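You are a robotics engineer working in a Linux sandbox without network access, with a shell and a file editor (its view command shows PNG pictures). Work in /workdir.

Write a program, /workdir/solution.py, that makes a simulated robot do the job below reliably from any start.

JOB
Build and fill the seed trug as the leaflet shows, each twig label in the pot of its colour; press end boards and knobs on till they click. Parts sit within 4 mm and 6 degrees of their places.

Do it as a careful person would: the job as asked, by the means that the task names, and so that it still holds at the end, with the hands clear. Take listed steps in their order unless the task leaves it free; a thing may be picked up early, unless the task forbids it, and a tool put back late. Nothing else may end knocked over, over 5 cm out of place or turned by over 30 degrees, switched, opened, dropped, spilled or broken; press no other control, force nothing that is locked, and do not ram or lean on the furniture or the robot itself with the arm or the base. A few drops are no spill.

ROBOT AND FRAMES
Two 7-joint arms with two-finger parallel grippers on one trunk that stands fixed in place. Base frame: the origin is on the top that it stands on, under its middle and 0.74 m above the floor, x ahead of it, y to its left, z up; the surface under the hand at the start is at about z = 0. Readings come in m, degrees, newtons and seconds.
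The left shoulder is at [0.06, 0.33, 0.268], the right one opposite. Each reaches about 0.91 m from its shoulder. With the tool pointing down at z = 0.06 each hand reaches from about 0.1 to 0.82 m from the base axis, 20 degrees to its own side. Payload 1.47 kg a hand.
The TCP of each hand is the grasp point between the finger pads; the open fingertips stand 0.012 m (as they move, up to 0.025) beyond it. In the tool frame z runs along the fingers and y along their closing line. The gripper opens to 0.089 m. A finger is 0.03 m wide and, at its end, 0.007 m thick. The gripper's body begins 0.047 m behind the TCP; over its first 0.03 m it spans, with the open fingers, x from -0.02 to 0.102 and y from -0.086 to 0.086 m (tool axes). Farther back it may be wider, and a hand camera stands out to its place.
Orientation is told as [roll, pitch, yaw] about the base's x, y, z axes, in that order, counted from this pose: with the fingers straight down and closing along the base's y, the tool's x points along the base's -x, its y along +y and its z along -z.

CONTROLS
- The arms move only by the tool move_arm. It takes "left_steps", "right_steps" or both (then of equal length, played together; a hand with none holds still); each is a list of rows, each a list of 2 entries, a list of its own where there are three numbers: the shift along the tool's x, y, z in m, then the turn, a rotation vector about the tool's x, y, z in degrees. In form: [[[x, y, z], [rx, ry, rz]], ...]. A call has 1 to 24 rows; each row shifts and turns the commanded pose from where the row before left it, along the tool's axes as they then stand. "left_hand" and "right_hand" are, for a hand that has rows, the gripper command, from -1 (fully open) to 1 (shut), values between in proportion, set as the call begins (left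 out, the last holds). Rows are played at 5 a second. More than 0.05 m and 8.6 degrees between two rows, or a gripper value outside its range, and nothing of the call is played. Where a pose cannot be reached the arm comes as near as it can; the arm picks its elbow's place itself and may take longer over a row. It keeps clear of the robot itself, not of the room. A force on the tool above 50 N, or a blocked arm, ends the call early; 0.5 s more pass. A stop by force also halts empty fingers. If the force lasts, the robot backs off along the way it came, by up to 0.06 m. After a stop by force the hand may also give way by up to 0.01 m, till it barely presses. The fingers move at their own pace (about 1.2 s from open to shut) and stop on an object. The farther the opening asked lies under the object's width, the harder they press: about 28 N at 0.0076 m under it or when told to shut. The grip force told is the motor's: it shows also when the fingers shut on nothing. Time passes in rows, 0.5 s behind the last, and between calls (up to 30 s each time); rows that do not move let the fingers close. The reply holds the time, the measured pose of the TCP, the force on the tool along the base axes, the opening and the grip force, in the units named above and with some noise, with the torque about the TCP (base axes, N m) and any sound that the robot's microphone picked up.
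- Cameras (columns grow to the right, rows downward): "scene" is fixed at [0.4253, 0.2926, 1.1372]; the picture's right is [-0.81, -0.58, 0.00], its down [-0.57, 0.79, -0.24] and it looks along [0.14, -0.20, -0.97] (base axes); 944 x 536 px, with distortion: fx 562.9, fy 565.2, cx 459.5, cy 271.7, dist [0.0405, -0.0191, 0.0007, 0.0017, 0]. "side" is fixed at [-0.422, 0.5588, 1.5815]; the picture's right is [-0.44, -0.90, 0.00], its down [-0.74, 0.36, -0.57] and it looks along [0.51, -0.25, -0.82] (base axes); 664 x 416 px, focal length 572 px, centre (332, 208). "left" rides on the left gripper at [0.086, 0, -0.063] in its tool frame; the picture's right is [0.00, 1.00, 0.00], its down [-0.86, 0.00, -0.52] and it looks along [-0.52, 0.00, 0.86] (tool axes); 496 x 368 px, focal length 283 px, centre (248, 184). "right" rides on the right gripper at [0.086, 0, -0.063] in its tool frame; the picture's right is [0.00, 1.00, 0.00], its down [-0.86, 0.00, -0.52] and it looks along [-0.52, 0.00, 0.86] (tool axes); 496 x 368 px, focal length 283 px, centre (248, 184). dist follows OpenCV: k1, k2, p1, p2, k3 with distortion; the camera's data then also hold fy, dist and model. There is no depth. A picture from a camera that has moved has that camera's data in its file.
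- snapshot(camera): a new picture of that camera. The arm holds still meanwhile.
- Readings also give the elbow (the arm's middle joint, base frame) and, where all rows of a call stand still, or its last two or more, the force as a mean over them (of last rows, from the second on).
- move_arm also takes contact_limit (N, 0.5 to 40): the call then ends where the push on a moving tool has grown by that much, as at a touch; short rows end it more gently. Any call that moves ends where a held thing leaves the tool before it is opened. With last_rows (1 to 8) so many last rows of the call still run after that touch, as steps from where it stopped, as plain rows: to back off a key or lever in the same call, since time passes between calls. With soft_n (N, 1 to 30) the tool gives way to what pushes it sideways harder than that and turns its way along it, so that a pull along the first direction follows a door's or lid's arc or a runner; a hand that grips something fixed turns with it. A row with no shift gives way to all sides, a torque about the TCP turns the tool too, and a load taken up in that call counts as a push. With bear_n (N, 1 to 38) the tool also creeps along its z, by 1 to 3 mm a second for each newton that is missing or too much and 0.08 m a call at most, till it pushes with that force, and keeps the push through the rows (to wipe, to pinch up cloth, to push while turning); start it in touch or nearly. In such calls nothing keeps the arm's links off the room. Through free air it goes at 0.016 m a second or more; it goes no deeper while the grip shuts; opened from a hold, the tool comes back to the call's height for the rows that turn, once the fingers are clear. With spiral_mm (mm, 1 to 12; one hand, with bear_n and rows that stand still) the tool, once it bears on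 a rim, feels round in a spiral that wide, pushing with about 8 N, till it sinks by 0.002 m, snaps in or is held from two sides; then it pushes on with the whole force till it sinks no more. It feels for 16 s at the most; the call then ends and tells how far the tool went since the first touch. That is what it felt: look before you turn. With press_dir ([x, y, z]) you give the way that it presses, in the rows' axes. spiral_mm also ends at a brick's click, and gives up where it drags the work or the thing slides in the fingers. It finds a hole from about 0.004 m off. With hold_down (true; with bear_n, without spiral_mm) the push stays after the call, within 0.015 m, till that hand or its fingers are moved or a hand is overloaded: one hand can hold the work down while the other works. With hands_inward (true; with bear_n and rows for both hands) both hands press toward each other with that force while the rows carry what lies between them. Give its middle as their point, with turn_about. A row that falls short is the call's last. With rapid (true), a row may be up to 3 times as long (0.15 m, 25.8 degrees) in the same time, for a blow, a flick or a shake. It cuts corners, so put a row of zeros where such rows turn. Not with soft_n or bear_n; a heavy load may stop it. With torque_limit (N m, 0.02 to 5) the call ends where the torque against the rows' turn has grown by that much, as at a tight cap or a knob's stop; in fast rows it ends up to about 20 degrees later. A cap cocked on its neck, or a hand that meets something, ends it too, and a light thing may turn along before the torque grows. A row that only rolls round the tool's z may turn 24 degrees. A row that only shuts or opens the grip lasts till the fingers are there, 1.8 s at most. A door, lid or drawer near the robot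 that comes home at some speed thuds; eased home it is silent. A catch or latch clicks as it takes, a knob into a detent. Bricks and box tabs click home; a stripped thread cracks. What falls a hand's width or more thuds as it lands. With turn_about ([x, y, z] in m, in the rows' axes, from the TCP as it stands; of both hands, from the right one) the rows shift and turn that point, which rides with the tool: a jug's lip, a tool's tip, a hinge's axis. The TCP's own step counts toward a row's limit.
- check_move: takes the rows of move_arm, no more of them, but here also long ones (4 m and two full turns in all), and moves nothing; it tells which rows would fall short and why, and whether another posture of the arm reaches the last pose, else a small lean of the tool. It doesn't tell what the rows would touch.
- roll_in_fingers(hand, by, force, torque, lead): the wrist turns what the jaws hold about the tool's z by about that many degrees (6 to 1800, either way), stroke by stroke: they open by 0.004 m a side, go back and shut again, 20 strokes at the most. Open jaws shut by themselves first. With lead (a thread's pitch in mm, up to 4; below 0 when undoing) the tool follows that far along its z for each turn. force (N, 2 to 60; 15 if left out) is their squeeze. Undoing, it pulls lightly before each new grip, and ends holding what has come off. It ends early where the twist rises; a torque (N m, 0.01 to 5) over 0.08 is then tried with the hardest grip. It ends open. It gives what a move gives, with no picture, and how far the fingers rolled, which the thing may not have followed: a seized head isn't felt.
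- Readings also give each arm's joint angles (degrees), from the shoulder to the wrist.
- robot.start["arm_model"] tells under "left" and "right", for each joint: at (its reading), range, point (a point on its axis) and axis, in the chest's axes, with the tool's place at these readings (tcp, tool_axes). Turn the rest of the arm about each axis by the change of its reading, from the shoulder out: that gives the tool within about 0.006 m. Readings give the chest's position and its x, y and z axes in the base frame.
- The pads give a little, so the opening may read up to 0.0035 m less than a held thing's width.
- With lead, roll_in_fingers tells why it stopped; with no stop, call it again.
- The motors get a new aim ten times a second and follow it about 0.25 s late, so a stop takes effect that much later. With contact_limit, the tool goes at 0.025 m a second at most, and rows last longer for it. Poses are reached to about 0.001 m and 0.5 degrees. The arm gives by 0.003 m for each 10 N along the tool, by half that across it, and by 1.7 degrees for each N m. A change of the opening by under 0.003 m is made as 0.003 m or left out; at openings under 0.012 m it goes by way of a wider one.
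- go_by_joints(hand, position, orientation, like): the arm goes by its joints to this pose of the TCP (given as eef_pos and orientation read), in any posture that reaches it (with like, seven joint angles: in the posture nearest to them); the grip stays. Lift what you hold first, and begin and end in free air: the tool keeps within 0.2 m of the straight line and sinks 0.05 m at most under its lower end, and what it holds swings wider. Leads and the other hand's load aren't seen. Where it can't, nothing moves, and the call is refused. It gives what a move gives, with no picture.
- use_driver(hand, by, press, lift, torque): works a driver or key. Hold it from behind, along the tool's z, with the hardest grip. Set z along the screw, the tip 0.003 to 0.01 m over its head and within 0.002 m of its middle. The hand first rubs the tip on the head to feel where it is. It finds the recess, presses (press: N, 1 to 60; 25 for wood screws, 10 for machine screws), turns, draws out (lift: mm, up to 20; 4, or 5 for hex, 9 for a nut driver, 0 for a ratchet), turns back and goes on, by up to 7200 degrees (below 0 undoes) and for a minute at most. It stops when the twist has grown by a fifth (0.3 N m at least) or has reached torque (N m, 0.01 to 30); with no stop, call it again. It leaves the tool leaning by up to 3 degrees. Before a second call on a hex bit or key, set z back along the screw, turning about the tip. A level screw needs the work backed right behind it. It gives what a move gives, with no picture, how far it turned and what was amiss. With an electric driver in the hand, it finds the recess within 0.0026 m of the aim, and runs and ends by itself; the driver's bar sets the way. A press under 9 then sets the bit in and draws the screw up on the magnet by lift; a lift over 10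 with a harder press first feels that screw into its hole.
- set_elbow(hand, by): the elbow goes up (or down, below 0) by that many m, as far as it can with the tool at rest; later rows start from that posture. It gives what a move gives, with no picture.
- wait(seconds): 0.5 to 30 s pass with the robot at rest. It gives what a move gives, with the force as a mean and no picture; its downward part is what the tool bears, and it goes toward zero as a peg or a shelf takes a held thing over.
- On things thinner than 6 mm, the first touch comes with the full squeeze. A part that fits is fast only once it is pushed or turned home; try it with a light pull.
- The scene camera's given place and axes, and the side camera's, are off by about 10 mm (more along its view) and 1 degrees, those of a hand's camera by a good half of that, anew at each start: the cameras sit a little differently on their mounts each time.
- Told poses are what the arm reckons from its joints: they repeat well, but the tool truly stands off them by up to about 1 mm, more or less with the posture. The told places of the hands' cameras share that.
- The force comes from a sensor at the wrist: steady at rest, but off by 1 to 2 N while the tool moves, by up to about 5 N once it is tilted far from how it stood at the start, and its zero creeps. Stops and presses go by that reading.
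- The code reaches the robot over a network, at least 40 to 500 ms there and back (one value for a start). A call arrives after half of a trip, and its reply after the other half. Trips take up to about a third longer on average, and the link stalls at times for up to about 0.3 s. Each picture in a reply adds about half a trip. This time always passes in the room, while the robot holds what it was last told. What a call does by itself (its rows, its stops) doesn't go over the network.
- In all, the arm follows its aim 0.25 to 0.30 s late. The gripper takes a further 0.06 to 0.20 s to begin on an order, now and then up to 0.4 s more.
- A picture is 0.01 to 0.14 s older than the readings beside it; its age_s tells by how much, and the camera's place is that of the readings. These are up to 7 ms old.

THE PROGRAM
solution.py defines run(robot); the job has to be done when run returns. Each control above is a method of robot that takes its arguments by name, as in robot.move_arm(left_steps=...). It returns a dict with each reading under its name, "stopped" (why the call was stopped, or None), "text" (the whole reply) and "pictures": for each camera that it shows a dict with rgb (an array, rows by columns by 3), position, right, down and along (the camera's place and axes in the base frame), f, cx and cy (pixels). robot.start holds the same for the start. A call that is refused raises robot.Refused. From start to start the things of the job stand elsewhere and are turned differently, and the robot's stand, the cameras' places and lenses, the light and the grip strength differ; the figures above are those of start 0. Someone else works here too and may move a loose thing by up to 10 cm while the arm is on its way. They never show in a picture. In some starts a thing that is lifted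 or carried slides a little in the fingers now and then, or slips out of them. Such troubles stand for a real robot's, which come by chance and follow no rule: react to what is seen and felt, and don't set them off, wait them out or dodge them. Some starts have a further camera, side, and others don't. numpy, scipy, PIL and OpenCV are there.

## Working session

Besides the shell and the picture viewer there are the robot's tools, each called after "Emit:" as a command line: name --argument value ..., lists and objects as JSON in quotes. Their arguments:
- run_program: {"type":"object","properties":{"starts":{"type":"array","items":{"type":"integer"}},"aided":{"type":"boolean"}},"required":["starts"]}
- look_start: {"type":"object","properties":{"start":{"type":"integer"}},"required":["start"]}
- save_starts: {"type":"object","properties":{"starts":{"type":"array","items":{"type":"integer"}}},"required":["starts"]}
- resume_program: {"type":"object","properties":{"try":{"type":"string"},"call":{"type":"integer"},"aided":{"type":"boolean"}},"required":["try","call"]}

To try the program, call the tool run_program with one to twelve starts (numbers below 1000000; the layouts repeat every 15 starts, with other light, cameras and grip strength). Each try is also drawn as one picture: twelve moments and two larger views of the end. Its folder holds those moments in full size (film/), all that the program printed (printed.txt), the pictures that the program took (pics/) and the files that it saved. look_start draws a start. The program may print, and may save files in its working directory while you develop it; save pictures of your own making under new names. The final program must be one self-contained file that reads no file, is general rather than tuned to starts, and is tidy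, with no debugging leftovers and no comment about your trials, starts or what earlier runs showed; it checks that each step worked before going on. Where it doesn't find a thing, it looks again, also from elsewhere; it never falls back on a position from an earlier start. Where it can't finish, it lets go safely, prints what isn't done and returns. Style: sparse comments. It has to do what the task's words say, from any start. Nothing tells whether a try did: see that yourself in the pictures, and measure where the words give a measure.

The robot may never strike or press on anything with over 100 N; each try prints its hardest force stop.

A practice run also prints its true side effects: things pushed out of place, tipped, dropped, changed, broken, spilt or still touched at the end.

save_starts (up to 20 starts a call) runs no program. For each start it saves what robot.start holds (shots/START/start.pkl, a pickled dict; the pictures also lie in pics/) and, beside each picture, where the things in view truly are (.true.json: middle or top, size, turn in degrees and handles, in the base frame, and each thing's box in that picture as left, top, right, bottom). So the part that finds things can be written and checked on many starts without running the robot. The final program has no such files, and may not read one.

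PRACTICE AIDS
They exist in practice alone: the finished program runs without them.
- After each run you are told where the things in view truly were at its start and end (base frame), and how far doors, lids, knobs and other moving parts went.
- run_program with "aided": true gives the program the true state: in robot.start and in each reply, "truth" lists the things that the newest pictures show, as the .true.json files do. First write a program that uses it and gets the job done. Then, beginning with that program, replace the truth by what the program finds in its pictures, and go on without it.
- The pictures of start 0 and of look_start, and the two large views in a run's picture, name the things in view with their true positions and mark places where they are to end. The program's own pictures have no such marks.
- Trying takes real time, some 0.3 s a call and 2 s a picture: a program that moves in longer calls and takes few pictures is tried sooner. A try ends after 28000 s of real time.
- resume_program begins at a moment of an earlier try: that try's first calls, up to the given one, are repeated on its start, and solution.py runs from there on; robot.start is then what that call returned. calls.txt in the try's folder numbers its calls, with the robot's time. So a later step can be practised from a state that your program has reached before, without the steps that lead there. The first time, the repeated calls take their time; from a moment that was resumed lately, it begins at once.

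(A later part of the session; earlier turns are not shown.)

```bash
cd /workdir && cat src/50_hand.py
```

```text
# ---------------------------------------------------------------- moving

STILL = [[0.0, 0.0, 0.0], [0.0, 0.0, 0.0]]
ROW_SHIFT, ROW_TURN = 0.04, 8.0
SLIDING = np.array([1, 0, 1, 0, 1, 0])
LEVERS = np.array([1.0, 1.0, 0.7, 0.8, 0.4, 0.5, 0.25])


class Barred(Trouble):
    """An arm cannot get to where it was sent."""


def eased(rows):
    """Fractions along a stretch that would take this many rows at full speed, with a soft start and end."""
    steps = np.arange(int(np.ceil(rows + 1.2)))
    speed = np.minimum(1, (np.minimum(steps, steps[::-1]) + 0.6) / 1.8)
    return np.cumsum(speed) / speed.sum()


def straight(start, goal, step):
    way = untwist(inverse(start) @ goal)
    rows = max(apart(start, goal) / step, angle_between(start, goal) / ROW_TURN * ROW_SHIFT / 2 / step)
    return [start @ twist(way * part) for part in eased(rows)]


def gaps_at(boxes, poses, obstacles, most):
    """For each pose, the gap between the boxes there and the obstacles."""
    return boxes.at(poses).gaps(obstacles, most).reshape(-1, len(boxes)).min(1)


def room(boxes, poses, obstacles, most=0.05):
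    """The same, with the table as a further obstacle."""
    return np.minimum(gaps_at(boxes, poses, obstacles, most), boxes.at(poses).bottom().reshape(-1, len(boxes)).min(1))


class Hand:
    """One arm with its gripper and camera."""

    def __init__(self, bench, name):
        self.bench, self.name, self.camera = bench, name, Camera()
        self.arm = Arm(bench.state["arm_model"][name], bench.state["chest position"])
        self.held, self.grasp, self.grip, self.held_width = None, None, None, 0.0
        self.stand, self.failed = None, []
        side = np.sign(self.arm.shoulder[1])
        self.aloft = np.array([self.arm.sign * side * 66.0, -25, 0, 111, 0, 94, 0])
        self.parked = np.array([self.arm.sign * side * 66.0, -6, 0, 114, 0, 82, 0])

    def reading(self, key):
        return np.array(self.bench.state[f"{self.name}_{key}"], float)

    @property
    def other(self):
        return next(hand for hand in self.bench.hands if hand is not self)

    @property
    def pose(self):
        pose = shift(*self.reading("eef_pos"))
        pose[:3, :3] = Rotation.from_euler("xyz", self.reading("orientation"), degrees=True).as_matrix()
        return pose @ FINGERS_DOWN

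    @property
    def joints(self):
        return self.reading("joint angles")

    @property
    def opening(self):
        return float(self.reading("grip_width"))

    def body(self, joints=None):
        pose = self.pose if joints is None else self.arm.tool(joints)
        links = self.arm.links(self.joints if joints is None else joints)
        return join([*links, self.arm.column, hand_boxes(self.opening).at(pose)])

    def body_to_stay(self):
        """Its body where it stands if it holds something, else where it would wait."""
        return self.body(None if self.held else self.parked)

    def tool_boxes(self):
        boxes = hand_boxes(self.opening)
        if self.held:
            sunk = inverse(self.pose) @ raised(self.held.pose, -0.02)
            boxes += self.held.shape.boxes.at([self.grip, sunk])
        return boxes

    def take(self, thing, grasp):
        thing.rest_on(None)
        self.held, self.grasp, self.held_width = thing, grasp, self.opening
        self.grip = inverse(self.pose) @ thing.pose @ grasp.entry @ inverse(grasp.pose)
        self.square_grip()

    def grip_slack(self):
        """How far the held part may sit off its grip; the turn of a small one is too hard to see."""
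        size = np.ptp(self.held.shape.edges["point"], axis=0).max()
        return GRIPPED * [1, 1, 1, 1, min(size / 0.06, 1) ** 2, 1] if self.grasp.firm else SETTLED

    def grasp_as_held(self):
        grasp = copy.copy(self.grasp)
        grasp.pose = inverse(self.grip)
        return grasp

    def square_grip(self):
        """The flat pads leave a part only a slide along them and a turn about their closing line."""
        if self.grasp.firm:
            self.grip = twist(untwist(self.grip @ self.grasp.pose) * SLIDING) @ inverse(self.grasp.pose)
        self.held.move(self.pose @ self.grip)

    def oddness(self, poses):
        """How many samples of its outline have to speak for each of these poses of the held part, to be believed."""
        pads = self.pose @ shift(z=0.012)
        changes = poses @ inverse(self.pose @ self.grip) @ pads - pads
        aside, drop = np.linalg.norm(changes[:, :2, 3], axis=1), abs(changes[:, 2, 3])
        return 800 * aside + 150 * drop + 25 * np.linalg.norm(changes[:, :3, 0], axis=1)

    def likely_slides(self, views, samples):
        """The poses to which the held part may have slid in the fingers that fit the views best."""
        pads = self.pose @ shift(z=0.012)
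        down = unit(-UP @ pads[:3, :3] * [1, 0, 1])
        moves = np.array([[*(down * drop + np.cross(down, [0, aside, 0])), 0, np.radians(angle), 0]
                          for drop in np.arange(-0.009, 0.042, 0.0015) for aside in (0, -0.003, 0.003, -0.007, 0.007)
                          for angle in (0, -3, 3, -6, 6, -10, 10, *range(-45, -10, 5), *range(15, 50, 5))])
        poses = pads @ twist(moves) @ inverse(pads) @ self.pose @ self.grip
        masks = {view: view.free_of(view.body) for view in views}
        scores = samples * outline_scores(masks, self.held.whole(), poses, 400) - self.oddness(poses)
        chosen = []
        for k in np.argsort(-scores)[:200]:
            if all(abs((moves[k] - moves[other]) / GRIPPED).max() > 0.9 for other in chosen):
                chosen.append(k)
        return poses[chosen[:3]]

    def sight_load(self, views):
        """Measures in the views how the part sits in the fingers."""
        thing, things = self.held, self.bench.things

        def fitted(pose):
            thing.move(pose)
            fit(views, {thing: self.grip_slack()}, things, (6, 4, 2.5, 1.5), axes={thing: self.pose})
            return thing.pose, *support(views, [thing], things)

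        self.square_grip()
        tries = [fitted(thing.pose)]
        samples = max(tries[0][2], 15)
        if tries[0][1] < 0.9:
            tries += [fitted(pose) for pose in self.likely_slides(views, samples)]
        poses, shares, _ = map(np.array, zip(*tries))
        thing.move(poses[np.argmax(samples * shares - self.oddness(poses))])
        self.grip = inverse(self.pose) @ thing.pose

    def call(self, method, **arguments):
        try:
            self.bench.state = getattr(self.bench.robot, method)(**arguments)
        except self.bench.robot.Refused as refusal:
            raise Barred(f"the {self.name} arm refused a move: {refusal}") from None
        self.bench.clicks += "snap" in self.bench.state["text"]
        for hand in self.bench.hands:
            hand.mind_load(hand is self and "left the tool" in (self.bench.state["stopped"] or ""))
        return self.bench.state["stopped"]

    def mind_load(self, gone):
        if self.held:
            self.held.move(self.pose @ self.grip)
            if gone or self.opening < self.held_width - 0.004:
                thing, self.held = self.held, None
                self.bench.lose(thing)
                raise Trouble(f"the {thing} slipped out of the {self.name} hand")

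    def play(self, rows, opening=None, **options):
        if opening is not None:
            options[f"{self.name}_hand"] = float(np.clip(1 - 2 * opening / FULL_OPENING, -1, 1))
        return self.call("move_arm", **{f"{self.name}_steps": rows}, **options)

    def rows_through(self, poses):
        steps = [untwist(inverse(a) @ b) for a, b in zip([self.pose, *poses], poses)]
        return [[step[:3].tolist(), np.degrees(step[3:]).tolist()] for step in steps]

    def follow(self, poses, **options):
        """Leads the tool through the poses; returns why it stopped early, if it did."""
        for part in np.array_split(poses, -(-len(poses) // 22)):
            stopped = self.play(self.rows_through(part) + [STILL] * 2, **options)
            if stopped:
                return stopped
        return None

    def glide(self, goal, step=0.015, **options):
        return self.follow(straight(self.pose, goal, step), **options)

    def is_at(self, goal, within=0.003):
        return apart(self.pose, goal) < within and angle_between(self.pose, goal) < within * 600

    def arrive(self, goal, within=0.002):
        """Takes up what is left of the way to the goal."""
        for _ in range(2):
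            if self.is_at(goal, within) or not self.is_at(goal, 0.025) or self.glide(goal, contact_limit=4):
                break
        if not self.is_at(goal):
            raise Barred(f"the {self.name} arm fell short")

    def bear(self, force, spiral=0):
        """Presses straight down with this force, giving way sideways or else feeling round in a spiral."""
        self.play([STILL] * 8, bear_n=force, press_dir=(-UP @ self.pose[:3, :3]).tolist(),
                  **({"spiral_mm": spiral} if spiral else {"soft_n": 1.5}))

    def set_opening(self, opening):
        if abs(opening - self.opening) > 0.002:
            self.play([STILL], opening)

    def arm_room(self, postures, obstacles, most=0.05):
        """The gap between the arm's links and the obstacles; the shoulder counts once the tall leaflet is found."""
        links = self.arm.links(postures)[0 if self.bench.all_of(LEAFLET) else 1:]
        return np.min([np.minimum(link.gaps(obstacles, most), link.bottom()).reshape(len(postures), -1).min(1)
                       for link in links], 0)

    def robot_room(self, postures, tool, other):
        """The gap between this arm with its tool and the rest of the robot, at each posture."""
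        own = gaps_at(tool, self.arm.tool(postures), MAST + other + self.arm.column + self.arm.crown, 0.06)
        return np.minimum(own, self.arm_room(postures, MAST + other, 0.06) + 0.02)

    def lifted(self, near, free):
        """Free ways up from this posture, drawn aside where need be, and back along the tool."""
        pose = self.arm.tool(near)[0]
        outward = unit((pose[:3, 3] - self.arm.shoulder) * [1, 1, 0])
        asides = [outward * pull for pull in (0, -0.03, -0.07, -0.12, -0.2, -0.3, 0.05, 0.12)]
        asides += [apply(turn("z", yaw), outward * 0.09) for yaw in (150, 210, 110, 250, 60, 300)]
        groups = [[shift(*(aside + UP * height)) @ pose for aside in asides] for height in (0.04, 0.09, 0.16, 0.24, 0.34)]
        groups += [[pose @ shift(z=-back)] for back in (0.08, 0.16) if lean_of(pose) < 165]
        ways = [[near]]
        for joints, fine in (self.arm.solve(group, near) for group in groups):
            further = (way + [posture] for posture in joints[fine & (abs(joints[:, 6] - near[6]) < 90)]
                       for way in (ways[0], ways[-1]) if free(way[-1], posture))
            ways.extend(itertools.islice(further, 1))
        return ways

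    def between(self, start, goal):
        """Postures close together on the joints' direct way."""
        poses = self.arm.tool(np.linspace(start, goal, 7))
        pace = max(apart(a, b) + angle_between(a, b) / 400 for a, b in zip(poses, poses[1:]))
        return np.linspace(start, goal, 3 + int(6 * pace / 0.02))

    def ways(self, start, goal, free):
        """Lists of postures to go by, from the most direct to ever wider detours."""
        yield [start, goal]
        ups, downs = self.lifted(start, free), self.lifted(goal, free)
        pairs = [(ups[i], downs[j]) for i, j in sorted(itertools.product(range(len(ups)), range(len(downs))), key=sum)]
        for up, down in pairs:
            yield up + down[::-1]
        for up, down in pairs:
            yield up + [np.r_[way[-1][0], self.aloft[1:6], way[-1][6]] for way in (up, down)] + down[::-1]

    def explore(self, start, goal, clear):
        """Grows a tree of random moves from either end till the two meet; returns the way, or None."""
        def grow(tree, toward):
            path = min(tree, key=lambda path: np.linalg.norm((path[-1] - toward) * LEVERS))
            postures = self.between(path[-1], toward)
            count = np.logical_and.accumulate(clear(postures)).sum()
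            if count == len(postures) or count > 3:
                tree.append(path + [toward if count == len(postures) else postures[count * 2 // 3]])
                return tree[-1]
            return path

        trees = [[start]], [[goal]]
        for turn_of in range(400):
            own, other = trees[turn_of % 2], trees[1 - turn_of % 2]
            toward = own[CHANCE.integers(len(own))][-1] + CHANCE.normal(size=7) * CHANCE.choice([3, 8, 20]) / LEVERS
            if CHANCE.random() < 0.3:
                toward[:6] = self.aloft[:6] + CHANCE.normal(size=6) * [50, 10, 0, 10, 20, 20]
            toward[2] *= 0.2
            path = grow(own, toward.clip(*self.arm.limits.T))
            back = grow(other, path[-1])
            if back[-1] is path[-1]:
                return (path + back[-2::-1])[::-1 if turn_of % 2 else 1]
        return None

    def route(self, goal, thorough):
        """Postures to go by on a free way to the goal posture, or None."""
        start = self.joints
        tool, obstacles, other = self.tool_boxes(), self.bench.obstacles(self.held), self.other.body()
        ends = self.arm.tool([start, goal])

        def gaps(postures):
            poses = self.arm.tool(postures)
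            return np.array([room(tool, poses, Boxes(), 1.0), room(tool, poses, obstacles),
                             self.arm_room(postures, obstacles), self.robot_room(postures, tool, other)])

        at_ends, verdicts = gaps(np.array([start, goal])), {}

        def clear(postures, berth):
            """The gaps asked for grow from what there is at either end."""
            poses = self.arm.tool(postures)
            away = (np.linalg.norm(poses[:, None, :3, 3] - ends[:, :3, 3], axis=2)
                    + 0.06 * np.linalg.norm(poses[:, None, :3, :3] - ends[:, :3, :3], axis=(2, 3)))
            grown = at_ends[:, None] - 0.004 + np.multiply.outer([0.3, 0.15, 0.07, 0.07], (away - 0.04).clip(0))
            return (gaps(postures) > np.minimum(grown.min(2), [[0.07], [berth], [berth], [min(berth, 0.025)]])).all(0)

        def free(a, b, berth):
            key = (frozenset((a.tobytes(), b.tobytes())), berth)
            if key not in verdicts:
                verdicts[key] = clear(self.between(a, b), berth).all()
            return verdicts[key]

        usual, least = self.bench.berth, self.bench.berth * 0.6
        for berth, tries in ((0.045, 20), (usual, None), (least, None if thorough else 0)):
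            ways = self.ways(start, goal, functools.partial(free, berth=min(berth, usual)))
            for way in itertools.islice(ways, tries):
                legs = list(zip(way, way[1:]))
                if all(free(*leg, berth) for leg in (legs[-1], *legs[:-1])):
                    return way[1:]
        path = self.explore(start, goal, functools.partial(clear, berth=least)) if thorough else None
        if not path:
            return None
        way = [0]
        while way[-1] < len(path) - 1:
            here = way[-1]
            further = (k for k in range(len(path) - 1, here + 1, -1) if free(path[here], path[k], least))
            way.append(next(further, here + 1))
        return [path[k] for k in way[1:]]

    def repose(self, joints):
        """Goes to a posture by the joints, which keeps the elbow up."""
        pose = self.arm.tool(joints)[0] @ inverse(FINGERS_DOWN)
        return self.call("go_by_joints", hand=self.name, position=pose[:3, 3].tolist(), like=joints.tolist(),
                         orientation=Rotation.from_matrix(pose[:3, :3]).as_euler("xyz", degrees=True).tolist())

    def swing(self, goal):
        """Takes the joints' direct way to a posture, in stretches that are nearly straight."""
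        postures = self.between(self.joints, goal)
        poses = self.arm.tool(postures)
        points = poses[:, :3, 3]
        bulge = np.linalg.norm(np.cross(points - points[0], unit(points[-1] - points[0])), axis=1).max()
        if bulge > 0.13 or points[:, 2].min() < points[[0, -1], 2].min() - 0.03:
            self.swing(postures.mean(0))
            self.swing(goal)
        elif abs(goal - self.joints).max() > 12 or not self.is_at(poses[-1]):
            try:
                stopped = self.repose(goal)
            except Barred:
                stopped = self.follow(poses[1:])
            if stopped:
                raise Trouble(f"the {self.name} arm was stopped on its way: {stopped}")

    def go(self, joints, make_room=True, thorough=True):
        """Goes to a posture by a free way; the other arm makes room if it has to."""
        self.withdraw()
        other = self.other
        movable = make_room and not other.held and not other.is_parked()
        blocked = movable and self.robot_room(joints[None], self.tool_boxes(), other.body())[0] < 0.02
        way = None if blocked else self.route(joints, thorough and not movable)
        if way is None and movable:
            try:
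                other.go(other.parked, False)
            except Barred:
                self.go(self.parked, False)
                other.go(other.parked, False)
            way = self.route(joints, thorough)
        if way is None:
            raise Barred(f"no free way for the {self.name} arm")
        for posture in way:
            self.swing(posture)

    def travel(self, joints, thorough=True):
        try:
            self.go(joints, thorough=thorough)
            self.arrive(self.arm.tool(joints)[0])
        except Trouble as trouble:
            if thorough or not isinstance(trouble, Barred):
                self.failed.append(joints)
            raise

    def dislike(self, joints):
        """A cost for postures like those that did not work out."""
        return sum(3.0 * ramp(abs(joints - failed).max(-1), span, 0) for failed in self.failed for span in (4, 6, 30))

    def approach(self, stand):
        self.travel(stand.joints_above)
        self.stand = stand

    def withdraw(self):
        """Rises straight out of the stand at which the hand has worked."""
        rise = (self.stand.above - self.pose)[:3, 3] @ self.stand.up if self.stand else 0.0
        if rise > 0.003 and self.glide(raised(self.pose, rise, self.stand.up), 0.01):
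            raise Trouble(f"the {self.name} hand is caught")
        self.stand = None

    def is_parked(self):
        return self.is_at(self.arm.tool(self.parked)[0], 0.02)

    def park(self):
        if not self.is_parked():
            self.go(self.parked)
```

```bash
cd /workdir && cat src/60_bench.py
```

```text
# ---------------------------------------------------------------- knowing where things are

NEEDED = {FLOOR: 1, LEAFLET: 1, PLATE: 1, END_RACK: 1, SLAT_RACK: 1, HANDLE: 1, HOLDER: 1, POT: 6, KNOB: 2}
TALL = {LEAFLET: 265, END_RACK: 155, HOLDER: 95}


def nearest_turn(pose, shape, like):
    """Of the poses at which the shape looks the same, the one turned least from `like`."""
    rest = pose[:3, :3].T @ like[:3, :3]
    yaw = np.degrees(np.arctan2(rest[1, 0] - rest[0, 1], rest[0, 0] + rest[1, 1]))
    return pose @ turn("z", shape.repeat * round(yaw / shape.repeat) if shape.repeat else yaw)


def camera_poses(target, distances, heights):
    """Tool poses from all round that have the target a little above the middle of the hand camera's picture."""
    return np.array([flat(*target, bearing) @ turn("y", 270 - height) @ turn("z", roll)
                     @ shift(z=-distance) @ turn("x", -9) @ inverse(LENS)
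                     for bearing in range(0, 360, 15) for height in heights for roll in (90, -90)
                     for distance in distances])


class Bench:
    """The table with all that is on it, the cameras and the hands."""

    def __init__(self, robot):
        self.robot, self.state = robot, robot.start
        self.hands = [Hand(self, name) for name in HANDS]
        self.scene = Camera()
        self.things, self.lost = [], []
        self.berth, self.clicks = 0.045, 0

    def all_of(self, shape):
        return [thing for thing in self.things if thing.shape is shape]

    def taken(self, *but):
        return join([thing.boxes() for thing in self.things if thing not in but])

    def obstacles(self, *but):
        """The room that things take, and all the room that one not yet found might take."""
        heights = [TALL.get(shape, 50) for shape in self.missing()]
        heights += [max(50, thing.whole().boxes.corners()[..., 2].max() / MM) for thing in self.lost]
        return self.taken(*but) + WALLS + (block(*np.ravel(TABLE) / MM, 0, max(heights)) if heights else Boxes())

    def body(self):
        return join([MAST, *[hand.body() for hand in self.hands]])

    def picture(self, hand=None):
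        name = hand.name if hand else "scene"
        picture = self.robot.snapshot(camera=name)["pictures"][name]
        if not hand:
            return View(picture, self.scene, self.body().grown(0.01))
        return View(picture, hand.camera, join([MAST, hand.arm.column, hand.other.body(),
                                                finger_boxes(hand.opening).at(hand.pose)]).grown(1.2 * MM))

    def viewpoints(self, hand, points, distances, heights, merit, but, others, screen):
        """Postures from which the hand's camera sees the points, as (merit, hand, joints), the best first.

        The arm keeps clear of the boxes in `others`; those in `screen` stand in its light.
        """
        poses = camera_poses((points.min(0) + points.max(0)) / 2, distances, heights)
        poses = np.concatenate([poses, [hand.pose]])
        joints, fine = hand.arm.solve(poses)
        tool, obstacles = hand.tool_boxes(), self.obstacles(hand.held)
        fine &= joints[:, 3] > 45
        fine[fine] = room(tool, poses[fine], obstacles) >= self.berth
        poses, joints = poses[fine], joints[fine]
        if not len(poses):
            return []
        elbow_room = hand.robot_room(joints, tool, others)
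        fine = (hand.arm_room(joints, obstacles) >= self.berth) & (elbow_room > 0.035)
        lenses = poses @ LENS
        seen = (points - lenses[:, None, :3, 3]) @ lenses[:, :3, :3]
        across, down = seen[..., 0] / seen[..., 2], seen[..., 1] / seen[..., 2]
        framed = (seen[..., 2] > 0.05) & (abs(across) < 0.8) & (down > -0.58) & (down < 0.55)
        framed &= (down < 0.12) | (abs(across) < 0.33)
        worth = framed * (0.2 / np.maximum(seen[..., 2], 0.15)) ** 0.5
        way = abs(joints - hand.joints).max(1)
        bonus = merit(lenses) * (1 - way / 1200) * np.where(way < 25, 1.1, 1.0) * (0.7 + 5 * elbow_room)
        bonus /= 1 + hand.dislike(joints)
        hiding = solids([thing for thing in self.things if thing not in but]) + screen + MAST
        likely = [k for k in np.argsort(-worth.mean(1) * bonus) if fine[k]][:150]
        scores = {k: (worth[k] * ~hiding.hide(lenses[k, :3, 3], points)).mean() * bonus[k] for k in likely}
        chosen = []
        for k in sorted(scores, key=lambda k: -scores[k]):
            if scores[k] > 0.02 and all(abs(joints[k] - joints[other]).max() > 35 for other in chosen):
                chosen.append(k)
        return [(scores[k], hand, joints[k]) for k in chosen[:5]]

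    def go_to_look(self, viewpoints):
        """Brings a hand to the best of the viewpoints that it can get to; returns that hand, or None."""
        viewpoints = sorted(viewpoints, key=lambda viewpoint: -viewpoint[0])
        for k, (_, hand, joints) in enumerate(viewpoints + viewpoints[:2]):
            with contextlib.suppress(Barred):
                hand.withdraw()
                hand.set_opening(FULL_OPENING)
                hand.travel(joints, thorough=k >= len(viewpoints))
                return hand
        return None

    def look_at(self, points, distances=(0.24, 0.32, 0.42), heights=(45, 60, 75), merit=lambda lenses: 1.0,
                hands=None, but=()):
        """A picture of the points by the free hand that sees them best."""
        others = {hand: hand.other.body_to_stay() for hand in hands or self.hands if not hand.held}
        hand = self.go_to_look([viewpoint for hand, other in others.items() for viewpoint
                                in self.viewpoints(hand, points, distances, heights, merit, but, other, other)])
        if not hand:
            raise Barred("no place to look from")
        return self.picture(hand)

    def sweep(self, order):
        """Pictures of one patch of the table after another, from above and then from lower down."""
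        patch = grid((-0.12, 0.13), (-0.12, 0.13), 0.04) + 0.02 * UP
        for heights in ((65, 80, 90), (40, 55)):
            for points in sorted((centre + patch for centre in grid((0.15, 0.9), (-0.25, 0.26), 0.24)), key=order):
                with contextlib.suppress(Barred):
                    yield self.look_at(points, (0.3, 0.38, 0.48), heights)

    def place_by_sight(self, thing, views, slack=RESTING):
        """Fits a thing and its load to the views: True if they bear it out, False if not, None if it hardly shows."""
        before = thing.pose
        if support(views, thing.with_load(), self.things)[1] < 12:
            return None
        fit(views, {thing: slack}, self.things, (6, 4, 2.5, 1.5))
        if support(views, thing.with_load(), self.things)[0] > 0.5:
            return True
        thing.move(before)
        return False

    def find_again(self, thing, views, near=True):
        """Searches the views for a thing that no longer stands where it did."""
        before = thing.pose
        covered = self.taken(*thing.with_load())
        rest = turn("z", -yaw_of(before)) @ shift(*-before[:2, 3]) @ before
        for view in views:
            pose, score = view.find(thing.whole(), rest, covered, before[:3, 3] if near else None)
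            if score > 0.5:
                thing.move(nearest_turn(pose, thing.shape, before))
                if self.place_by_sight(thing, views):
                    return True
                thing.move(before)
        return False

    def notice(self, views):
        """Brings what is believed up to date with the views; returns the things that they bear out."""
        seen = []
        for thing in self.things:
            if not thing.carrier and all(hand.held is not thing for hand in self.hands):
                before, distance = thing.pose, min(apart(view.pose, thing.pose) for view in views)
                there = self.place_by_sight(thing, views, NUDGED)
                if there or (there is False and self.find_again(thing, views)):
                    seen += thing.with_load()
                    if distance > thing.seen_from + 0.05 and apart(before, thing.pose) < 0.005:
                        thing.move(before)
                    else:
                        thing.seen_from = distance
        for thing in seen:
            if thing.shape in PAINTED:
                thing.tints += [tint for view in views for tint in view.tint(thing, solids(self.things, thing))]
        return seen

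    def take_stock(self, view, shapes=NEEDED):
        """Adds the things that are still missing and show in the view."""
        for shape in shapes:
            while shape in self.missing():
                rest = shift(z=PLATE_STAND if shape is PLATE else 0)
                thing = Thing(shape, rest)
                for part, place in STOCK.get(shape, []):
                    Thing(part, place, thing)
                pose, score = view.find(thing.whole(), rest, self.taken().grown(2 * MM))
                if score < (0.72 if shape.radius < 0.05 or shape is HANDLE else 0.5):
                    break
                thing.move(pose)
                self.things += thing.with_load()

    def missing(self):
        return [shape for shape, count in NEEDED.items() if len(self.all_of(shape)) < count]

    def forget(self, thing):
        self.things = [other for other in self.things if other not in thing.with_load()]

    def lose(self, thing):
        thing.rest_on(None)
        self.forget(thing)
        self.lost.append(thing)

    def free_seats(self, shape):
        return [(rack, seat) for rack in self.things for part, seat in STOCK.get(rack.shape, [])
                if part is shape and all(apart(rack.pose @ seat, thing.pose) > 0.015 for thing in rack.load)]

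    def spot(self, thing, views, around, seats):
        """Fits a lost thing to the views in every way in which it may lie; returns the best (share, pose, carrier)."""
        shape, covered, things = thing.whole(), self.taken(), self.things + thing.with_load()
        guesses = [(carrier.pose @ seat, NUDGED, carrier) for carrier, seat in self.free_seats(thing.shape) + seats]
        guesses += [(view.find(shape, rest, covered, around)[0], RESTING, None)
                    for rest in RESTS.get(thing.shape, [np.eye(4)]) for view in views[-2:]]
        if thing.shape in RESTS:
            guesses += [(pose, SETTLED, None) for pose in tumbled_poses(views, shape, around, self.things)]
        found = [(0.0, thing.pose, None)]
        for pose, slack, carrier in guesses:
            if pose is not None:
                thing.move(pose)
                fit(views, {thing: slack}, things, (8, 6, 4, 2.5, 1.5))
                share, count = support(views, thing.with_load(), things)
                others = [other for other in self.things if other.shape is not HOLDER and other is not carrier]
                share -= solids(others).contain(apply(thing.pose, shape.skin()[0])).mean() + 0.08 * (slack is SETTLED)
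                found.append((share * count / (count + 10), thing.pose, carrier))
        return max(found, key=lambda one: one[0])

    def search_round(self, thing, around, seats):
        """Looks for a lost thing round a spot, from one side after another; True once it is borne out from close by."""
        def novelty(lenses):
            sights = [unit(lenses[:, :3, 3] - around) @ unit(view.eye - around) for view in views]
            return 0.2 + ramp(np.max(sights, 0), 0.97, 0.6) if views else 1.0

        views, patch = [], around + grid((-0.1, 0.11), (-0.1, 0.11), 0.04) + 0.02 * UP
        for heights in ((75, 90), (45, 60), (45, 60), (30, 45)):
            with contextlib.suppress(Barred):
                views.append(self.look_at(patch, (0.26, 0.32, 0.4), heights, novelty))
                self.notice(views[-1:])
                share, pose, _ = self.spot(thing, views, around, seats) if len(views) > 1 else (0, None, None)
                if share > 0.4:
                    thing.move(pose)
                    views.append(self.look_at(outline_points(thing), (0.2, 0.26, 0.34), (35, 50, 65), novelty))
                    share, pose, carrier = self.spot(thing, views, around, seats)
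                if share > 0.56:
                    thing.move(pose)
                    thing.rest_on(carrier)
                    return True
        return False

    def locate(self, thing, seats):
        """Searches for a lost thing, first round where it was last and then all over the table."""
        before = thing.pose
        last = apply(before, thing.shape.heart) * [1, 1, 0]

        def spots():
            yield last
            for view in self.sweep(lambda points: np.linalg.norm(points.mean(0) - last)):
                self.notice([view])
                found = [view.find(thing.whole(), rest, self.taken()) for rest in RESTS.get(thing.shape, [np.eye(4)])]
                pose, score = max(found, key=lambda one: one[1])
                if score > 0.55:
                    yield apply(pose, thing.shape.heart) * [1, 1, 0]

        if not any(self.search_round(thing, around, seats) for around in spots()):
            thing.move(before)
            raise Stuck(f"the {thing} was not found")
        if thing.shape in (PLATE, HANDLE) and lean_of(thing.pose) > 120:
            thing.move(thing.pose @ shift(z=thing.shape.edges["point"][:, 2].max()) @ turn("x", 180))
        thing.move(nearest_turn(thing.pose, thing.shape, before))
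        self.lost.remove(thing)
        self.things += thing.with_load()

    def make_sure_of(self, shape):
        """Finds a large thing anew with a hand's camera, first where it is believed to be."""
        guesses = self.all_of(shape)
        for guess in guesses:
            self.forget(guess)

        def looks():
            for guess in guesses:
                front = guess.pose[:3, :3] @ (LEAFLET_FACE[:3, 2] if shape is LEAFLET else UP)
                with contextlib.suppress(Barred):
                    yield self.look_at(outline_points(guess), (0.38, 0.46, 0.54), (45, 60, 75),
                                       lambda lenses: ramp(-lenses[:, :3, 2] @ front, 0.4, 0.9))
            yield from self.sweep(lambda points: abs(points[:, 0].mean() - 0.5))

        for view in looks():
            self.take_stock(view, [shape])
            if self.all_of(shape):
                return
        raise Trouble(f"the {shape.name} was not found")

    def register(self, view, anchor):
        """Nudges a view whose camera is not yet set right till the anchor shows where it is believed to be."""
        def spread(some, scale):
            return some @ twist(CHANCE.normal(size=(len(some), 6)) * MOUNTING * scale / 2)

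        sharp = anchor.whole()
        sharp.edges["depth"][::2] /= 3
        turned = np.array([anchor.pose @ turn("z", yaw) for yaw in range(-6, 7, 3)])
        shifts = np.concatenate([grid((-0.06, 0.06), (-0.06, 0.06), 0.007) + z * UP for z in np.linspace(-0.04, 0.04, 9)])
        seen = Thing(anchor.shape, best_pose({view: view.free_of(view.body)}, sharp, turned, shifts, spread)[0])
        fit([view], {seen: 2 * MOUNTING}, [seen], (8, 6, 4, 3, 2))
        view.nudge = view.nudge @ inverse(view.pose) @ anchor.pose @ inverse(seen.pose) @ view.pose
        return support([view], [anchor], [anchor])[0] > 0.6

    def calibrate(self, overview):
        """Sets the cameras right on their mounts by looking at the floor from several sides."""
        floor = self.all_of(FLOOR)[0]
        views = []
        for hand in self.hands:
            own = []

            def novelty(lenses):
                likeness = [np.einsum("nij,ij->n", lenses[:, :3, :3], view.told[:3, :3]) for view in own]
                return 3.2 - np.max(likeness, 0).clip(0.3) if own else 1.0

            for _ in range(3):
                own.append(self.look_at(outline_points(floor), (0.27, 0.34, 0.42), (50, 65, 80), novelty, [hand], [floor]))
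            views += own
        views = [view for view in [*views, overview] if self.register(view, floor)]
        cameras = [hand.camera for hand in self.hands]
        fit(views, {floor: RESTING * 2}, [floor], (2, 6, 4, 3, 2, 1.5), cameras + [self.scene])
        good = [view for view in views if support([view], [floor], [floor])[0] > 0.6
                and abs(untwist(view.nudge) / POSTURE).max() < 5]
        return views if all(sum(view.camera is camera for view in good) == 3 for camera in cameras) else None

    def adjust(self, views):
        """Refines the cameras' mounts and all places together."""
        fit(views, {thing: RESTING for thing in self.things if not thing.carrier}, self.things, (6, 6, 4, 3, 2, 1.5),
            [hand.camera for hand in self.hands] + [self.scene])

    def survey(self):
        """Finds every part, first in the scene camera's picture and then with the hands' cameras."""
        for hand in self.hands:
            hand.glide(raised(hand.pose, max(0.4 - hand.pose[2, 3], 0.01)), 0.03)
            hand.repose(hand.aloft)
            hand.repose(hand.parked)
        overview = self.picture()
        self.take_stock(overview)
        self.make_sure_of(LEAFLET)
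        for attempt in range(3):
            if attempt or not self.all_of(FLOOR):
                self.make_sure_of(FLOOR)
            views = self.calibrate(overview)
            if views:
                break
            for hand in self.hands:
                hand.park()
            overview = self.picture()
        else:
            raise Trouble("the cameras could not be set right on the floor")
        self.things = self.all_of(FLOOR) + self.all_of(LEAFLET)
        for view in reversed(views):
            self.take_stock(view)
        self.adjust(views)
        self.berth = 0.02
        seen = [thing for view in views[:-1] for thing in self.notice([view])]

        def well_seen(points):
            hiding = solids(self.things)
            return np.any([view.frames(points, 15) & ~(hiding + view.body).hide(view.eye, points) for view in views], 0)

        sweep = self.sweep(lambda points: well_seen(points).mean())
        for _ in range(50):
            unseen = [thing for thing in self.things if thing not in seen or (thing.shape in PAINTED and not thing.tints)]
            if unseen:
                thing = unseen[0].carrier or unseen[0]
                view = self.look_at(outline_points(*thing.with_load()), but=thing.with_load())
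                seen += self.notice([view])
                if thing not in seen:
                    self.forget(thing)
            elif self.missing():
                view = next(sweep, None)
                if not view:
                    break
                seen += self.notice([view])
            else:
                self.adjust(views)
                return self.name_colours()
            self.take_stock(view)
            views.append(view)
        raise Trouble("not found: " + ", ".join(shape.name for shape in self.missing()))

    def name_colours(self):
        for shape in PAINTED:
            things = self.all_of(shape)
            tints = [np.average([t[1:] for t in thing.tints], 0, [t[0] for t in thing.tints]) for thing in things]
            misses = np.linalg.norm(np.array(tints)[:, None] - list(PAINTS.values()), axis=2)
            for k, paint in zip(*linear_sum_assignment(misses ** 2)):
                things[k].colour = list(PAINTS)[paint]


def outline_points(*things):
    return np.concatenate([apply(thing.pose, thing.shape.edges["point"][:90 // len(things)]) for thing in things])
```

```bash
cd /workdir && cat src/70_grips.py
```

```text
# ---------------------------------------------------------------- choosing a grip

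HEIGHTS = np.array([0, 0.008, 0.02, 0.035, 0.05, 0.07, 0.095, 0.125, 0.16, 0.2, 0.25])
TILTS = (0, 10, -10, 20, -20, 30, -30, 40, -40, 50, -50, 60, -60)


class Grasp:
    """A way to hold a part: the tool's pose in the part's frame, and the openings (given in mm) round it.

    With a lean the tool comes a little askew, and the part rights itself between the pads as they shut.
    A grasp that is not firm takes a board by its edges, where it may stay askew.
    """

    def __init__(self, point, pad, width, tilt, cost=0.0, yaw=0.0, spare=16.0, lean=0.0, roll=0.0, firm=True):
        self.width, self.wide, self.loose, self.firm = width * MM, (width + spare) * MM, (width + 9) * MM, firm
        tips = (shift(*np.multiply(point, MM)) @ turn("x", roll) @ turn("z", yaw) @ FINGERS_DOWN @ turn("y", tilt)
                @ shift(z=pad * MM))
        back = shift(z=-tip_reach(self.width))
        self.pose = tips @ back
        self.entry = raised(tips, (self.wide / 2 + 0.002) * abs(np.sin(np.radians(lean)))) @ turn("x", lean) @ back
        self.cost = cost + min(abs(tilt), 90) / 20 + abs(lean) / 2


def off_table(height, pad, tilt):
    return max(height, 1.8 + pad * np.cos(np.radians(tilt)) + 15.3 * abs(np.sin(np.radians(tilt))))


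def all_round(point, width, tilts, cost, pads=(6, 2.5, -1), **options):
    """Grasps at a point from either side, tilted within a range."""
    return [Grasp(point, pad, width, tilt, cost + (pads[0] - pad) / 2.5, **options)
            for pad in pads for tilt in range(-165, 181, 15) if tilts[0] <= abs(tilt) <= tilts[1]]


def across(z, width):
    """Grasps over the height of a long part that lies on its side."""
    return [grasp for x in (20, -20, 40, -40, 60, -60, 80, -80) for roll in (90, -90)
            for grasp in all_round((x, 0, z), width, (0, 30), 4 + abs(abs(x) - 40) / 40, roll=roll, firm=False)]


PLATE_WEBS = ((0, 0, 0, 29, 0), (66, 0, 0, 29, 1.5), (-66, 0, 0, 29, 1.5),
              *[(x, y, 90, 25, 1.5) for x in (33, -33) for y in (35, -35)])
PLATE_DIPS = (*[(tilt, z, 0) for tilt in (0, 8, 15, 20) for z in (-4, -1.5)], (30, 0.4, 5.5), (40, 2.6, 9.3),
              (0, 1, 0), (10, 3.6, 0), (20, 6.1, 5), (30, 8.6, 7))
GRASPS = {
    END: [Grasp((0, 0, z), 10, 10, tilt, (z - 87) / 20) for z in (87, 93, 99) for tilt in TILTS[:9]],
    SLAT: [Grasp((x, 0, 34 - pad), pad, 8, tilt, abs(x) / 30 + (9 - pad) / 2)
           for x in range(-96, 97, 12) for pad in (9, 5) for tilt in TILTS[:9] if not tilt or not x % 24],
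    PLATE: [Grasp(apply(flat(x, y, z, yaw), (-lead * side, 0, 0)), 0, width, tilt * side, cost + (z + 4) / 3, yaw, 34)
            for x, y, yaw, width, cost in PLATE_WEBS for tilt, z, lead in PLATE_DIPS for side in {1, -1 if tilt else 1}],
    HANDLE: [Grasp((x, 0, off_table(0, 5, tilt)), 5, 22, tilt, abs(x) / 30, spare=20 - abs(lean) * 0.7, lean=lean)
             for x in (0, 25, -25, 50, -50, 75, -75, 95, -95) for tilt in TILTS[:9]
             for lean in (0, 7, -7, 11, -11, 15, -15) if abs(tilt) < 15 or not lean],
    POT: [Grasp((0, 0, 43), 6, 46.5, tilt, (16 - spare) / 4, spare=spare) for tilt in TILTS for spare in (16, 9)],
    LABEL: [Grasp((0, 0, 78), 9, 9, tilt, spare=15) for tilt in TILTS],
    KNOB: [Grasp((0, 0, off_table(10, 6, tilt)), 6, 19.5, tilt, (20 - spare) / 8, spare=spare)
           for tilt in TILTS for spare in (20, 9)],
}
FALLEN_GRASPS = {
    END: [*all_round((0, 0, 129), 8, (0, 135), 4, yaw=90, firm=False),
          *all_round((0, 0, 124), 8, (0, 60), 4, yaw=90, firm=False),
          *all_round((0, 0, -17), 60, (90, 120), 3, yaw=90, firm=False),
          *all_round((0, 0, -7), 60, (135, 180), 3, yaw=90, firm=False),
          *[grasp for x in (35, -35) for grasp in all_round((x, 0, 50), 10, (45, 105), 2, [6])]],
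    SLAT: across(17, 34) + [grasp for x in (40, -40, 80, -80) for grasp in all_round((x, 0, 4), 8, (135, 180), 3, [6])],
    HANDLE: across(6, 12),
    POT: [grasp for z, tilts in ((40, (75, 120)), (31, (120, 165))) for spare in (16, 9)
          for grasp in all_round((0, 0, z), 46.5, tilts, 5 - spare / 4, [6], spare=spare)],
    LABEL: [grasp for z in (69, 45, 20) for grasp in all_round((0, 0, z), 9, (60, 135), (69 - z) / 10, spare=15)],
    KNOB: [grasp for z in (18, 12) for grasp in all_round((0, 0, z), 19.5, (60, 120), (18 - z) / 5)],
    PLATE: [],
}
FALLEN_GRASPS = {shape: [grasp for grasp in grasps
                         if hand_boxes(grasp.width + 2 * MM).at(grasp.pose).gaps(shape.solid).min() > 0.8 * MM]
                 for shape, grasps in FALLEN_GRASPS.items()}
PUSHES = {shape: [Grasp((0, 0, top), 0, 0, tilt, spare=0) for tilt in (0, 7, -7, 14, -14, 21, -21)]
          for shape, top in ((END, 136), (KNOB, 22))}
RISE = {END: 0.095, SLAT: 0.07, PLATE: 0.07, HANDLE: 0.05, POT: 0.07, LABEL: 0.07, KNOB: 0.05}


class Stand:
    """A tool pose at which a part is taken or left, with the pose above it from which the tool comes straight."""

    def __init__(self, part, tools, postures, cost):
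        self.part, self.cost = part, cost
        self.tool, self.above, self.joints, self.joints_above = tools[0], tools[-1], postures[0], postures[-1]
        self.rise, self.up = apart(self.above, self.tool), unit((self.above - self.tool)[:3, 3])


class Access:
    """The stands from which the hands can take a thing at a pose, or leave it there.

    `elbow` is the gap that the arm's links have to keep from the obstacles.
    """

    def __init__(self, thing, pose, obstacles, taking=False, elbow=0.008, grace=0.0, flipped=False):
        self.thing, self.shape, self.taking, self.flipped = thing, thing.shape, taking, flipped
        self.obstacles, self.elbow, self.grace = obstacles.grown(-grace), elbow, grace
        self.own = thing.shape.solid.at(pose)
        self.grasps = GRASPS[self.shape] + FALLEN_GRASPS[self.shape] * has_fallen(pose)
        self.poses = np.array([pose @ turn("z", yaw) for yaw in range(0, 360, thing.shape.repeat or 4)])
        self.stands = functools.cache(lambda hand, grasp: list(self.search(hand, grasp)))

    def open_to(self, hands):
        return any(self.stands(hand, grasp) for grasp in self.grasps for hand in hands)

    def search(self, hand, grasp):
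        entry, opening = (grasp.entry, grasp.wide) if self.taking else (grasp.pose, grasp.loose)
        opened, carried = hand_boxes(opening), self.shape.boxes.at(inverse(entry))
        fingers, other = opened + finger_boxes(grasp.width), hand.other.body(hand.other.parked).grown(-self.grace)
        poses = self.poses[abs(self.poses[:, 2] @ grasp.pose[:, 1]) < 0.8]
        poses = poses[room(fingers, poses @ entry, Boxes()) > 0.0005 - self.grace]
        poses = poses[gaps_at(fingers, poses @ entry, self.obstacles, 0.002) > 0.0012]
        if not len(poses):
            return
        postures, fine = hand.arm.solve(poses @ entry, hand.arm.flipped_guess(poses @ entry) if self.flipped else None)
        fine = np.flatnonzero(fine & (hand.robot_room(postures, opened, other) > 0.008))
        for k in fine[::len(fine) // 20 + 1]:
            closing = (poses[k] @ grasp.pose)[:3, 1] * self.taking
            column = np.array([raised(poses[k] @ entry, height, unit(UP - closing * closing[2])) for height in HEIGHTS])
            gap = gaps_at(fingers, column, self.obstacles, 0.015)
            joints, fine = hand.arm.solve(column, postures[k] if self.flipped else None)
            elbow_room = np.minimum(hand.robot_room(joints, opened, other),
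                                    hand.arm_room(joints, self.obstacles) + 0.008 - self.elbow)
            fine &= (gap > 0.0012) & (elbow_room > 0.008) & (abs(joints[:, 6] - joints[0, 6]) < 90)
            fine &= gaps_at(opened, column, self.own, MM) > 0
            clear = np.minimum(gap, room(carried, column, self.obstacles, 0.015)).clip(None, 0.012)
            clear *= (HEIGHTS >= RISE[self.shape]) & np.logical_and.accumulate(fine)
            way = slice(clear.argmax() + 1)
            tight = (3 * ramp(gap[way].min(), 0.007, 0.001) + 2 * ramp(clear.max(), 0.012, 0.006)
                     + 3 * ramp(elbow_room[way].min(), 0.025, 0.008))
            strain = (ramp(joints[way, 3].min(), 60, 25) + 2 * ramp(joints[way, 3].max(), 150, 165)
                      + ramp(abs(joints[0, 6]), 130, 210) + 4 * abs(closing[2])
                      + 3 * ramp(lean_of(column[0]), 135, 70))
            dislike = hand.dislike(joints[way][-1])
            if clear.max() > 0.006 and dislike < 12:
                yield Stand(poses[k], column[way], joints[way], tight + strain + dislike)


class Plan:
    def __init__(self, thing, hand, grasp, take, leave):
        self.thing, self.hand, self.grasp, self.take = thing, hand, grasp, take
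        turning = abs(take.joints - leave.joints).max() + abs(take.joints - hand.joints).max()
        self.cost = grasp.cost + take.cost + leave.cost + turning / 400


def cheapest(options):
    return min(filter(None, options), key=lambda option: option.cost, default=None)


def best_plan(hands, source, target, grasps=None):
    """The best hand and grasp to bring a thing from one pose to another, or None."""
    best = None
    for grasp in sorted(source.grasps if grasps is None else grasps, key=lambda grasp: grasp.cost):
        if best and grasp.cost > best.cost - 0.4:
            break
        best = cheapest([best] + [Plan(source.thing, hand, grasp, take, leave) for hand in hands
                                  for take in source.stands(hand, grasp) for leave in target.stands(hand, grasp)])
    return best
```

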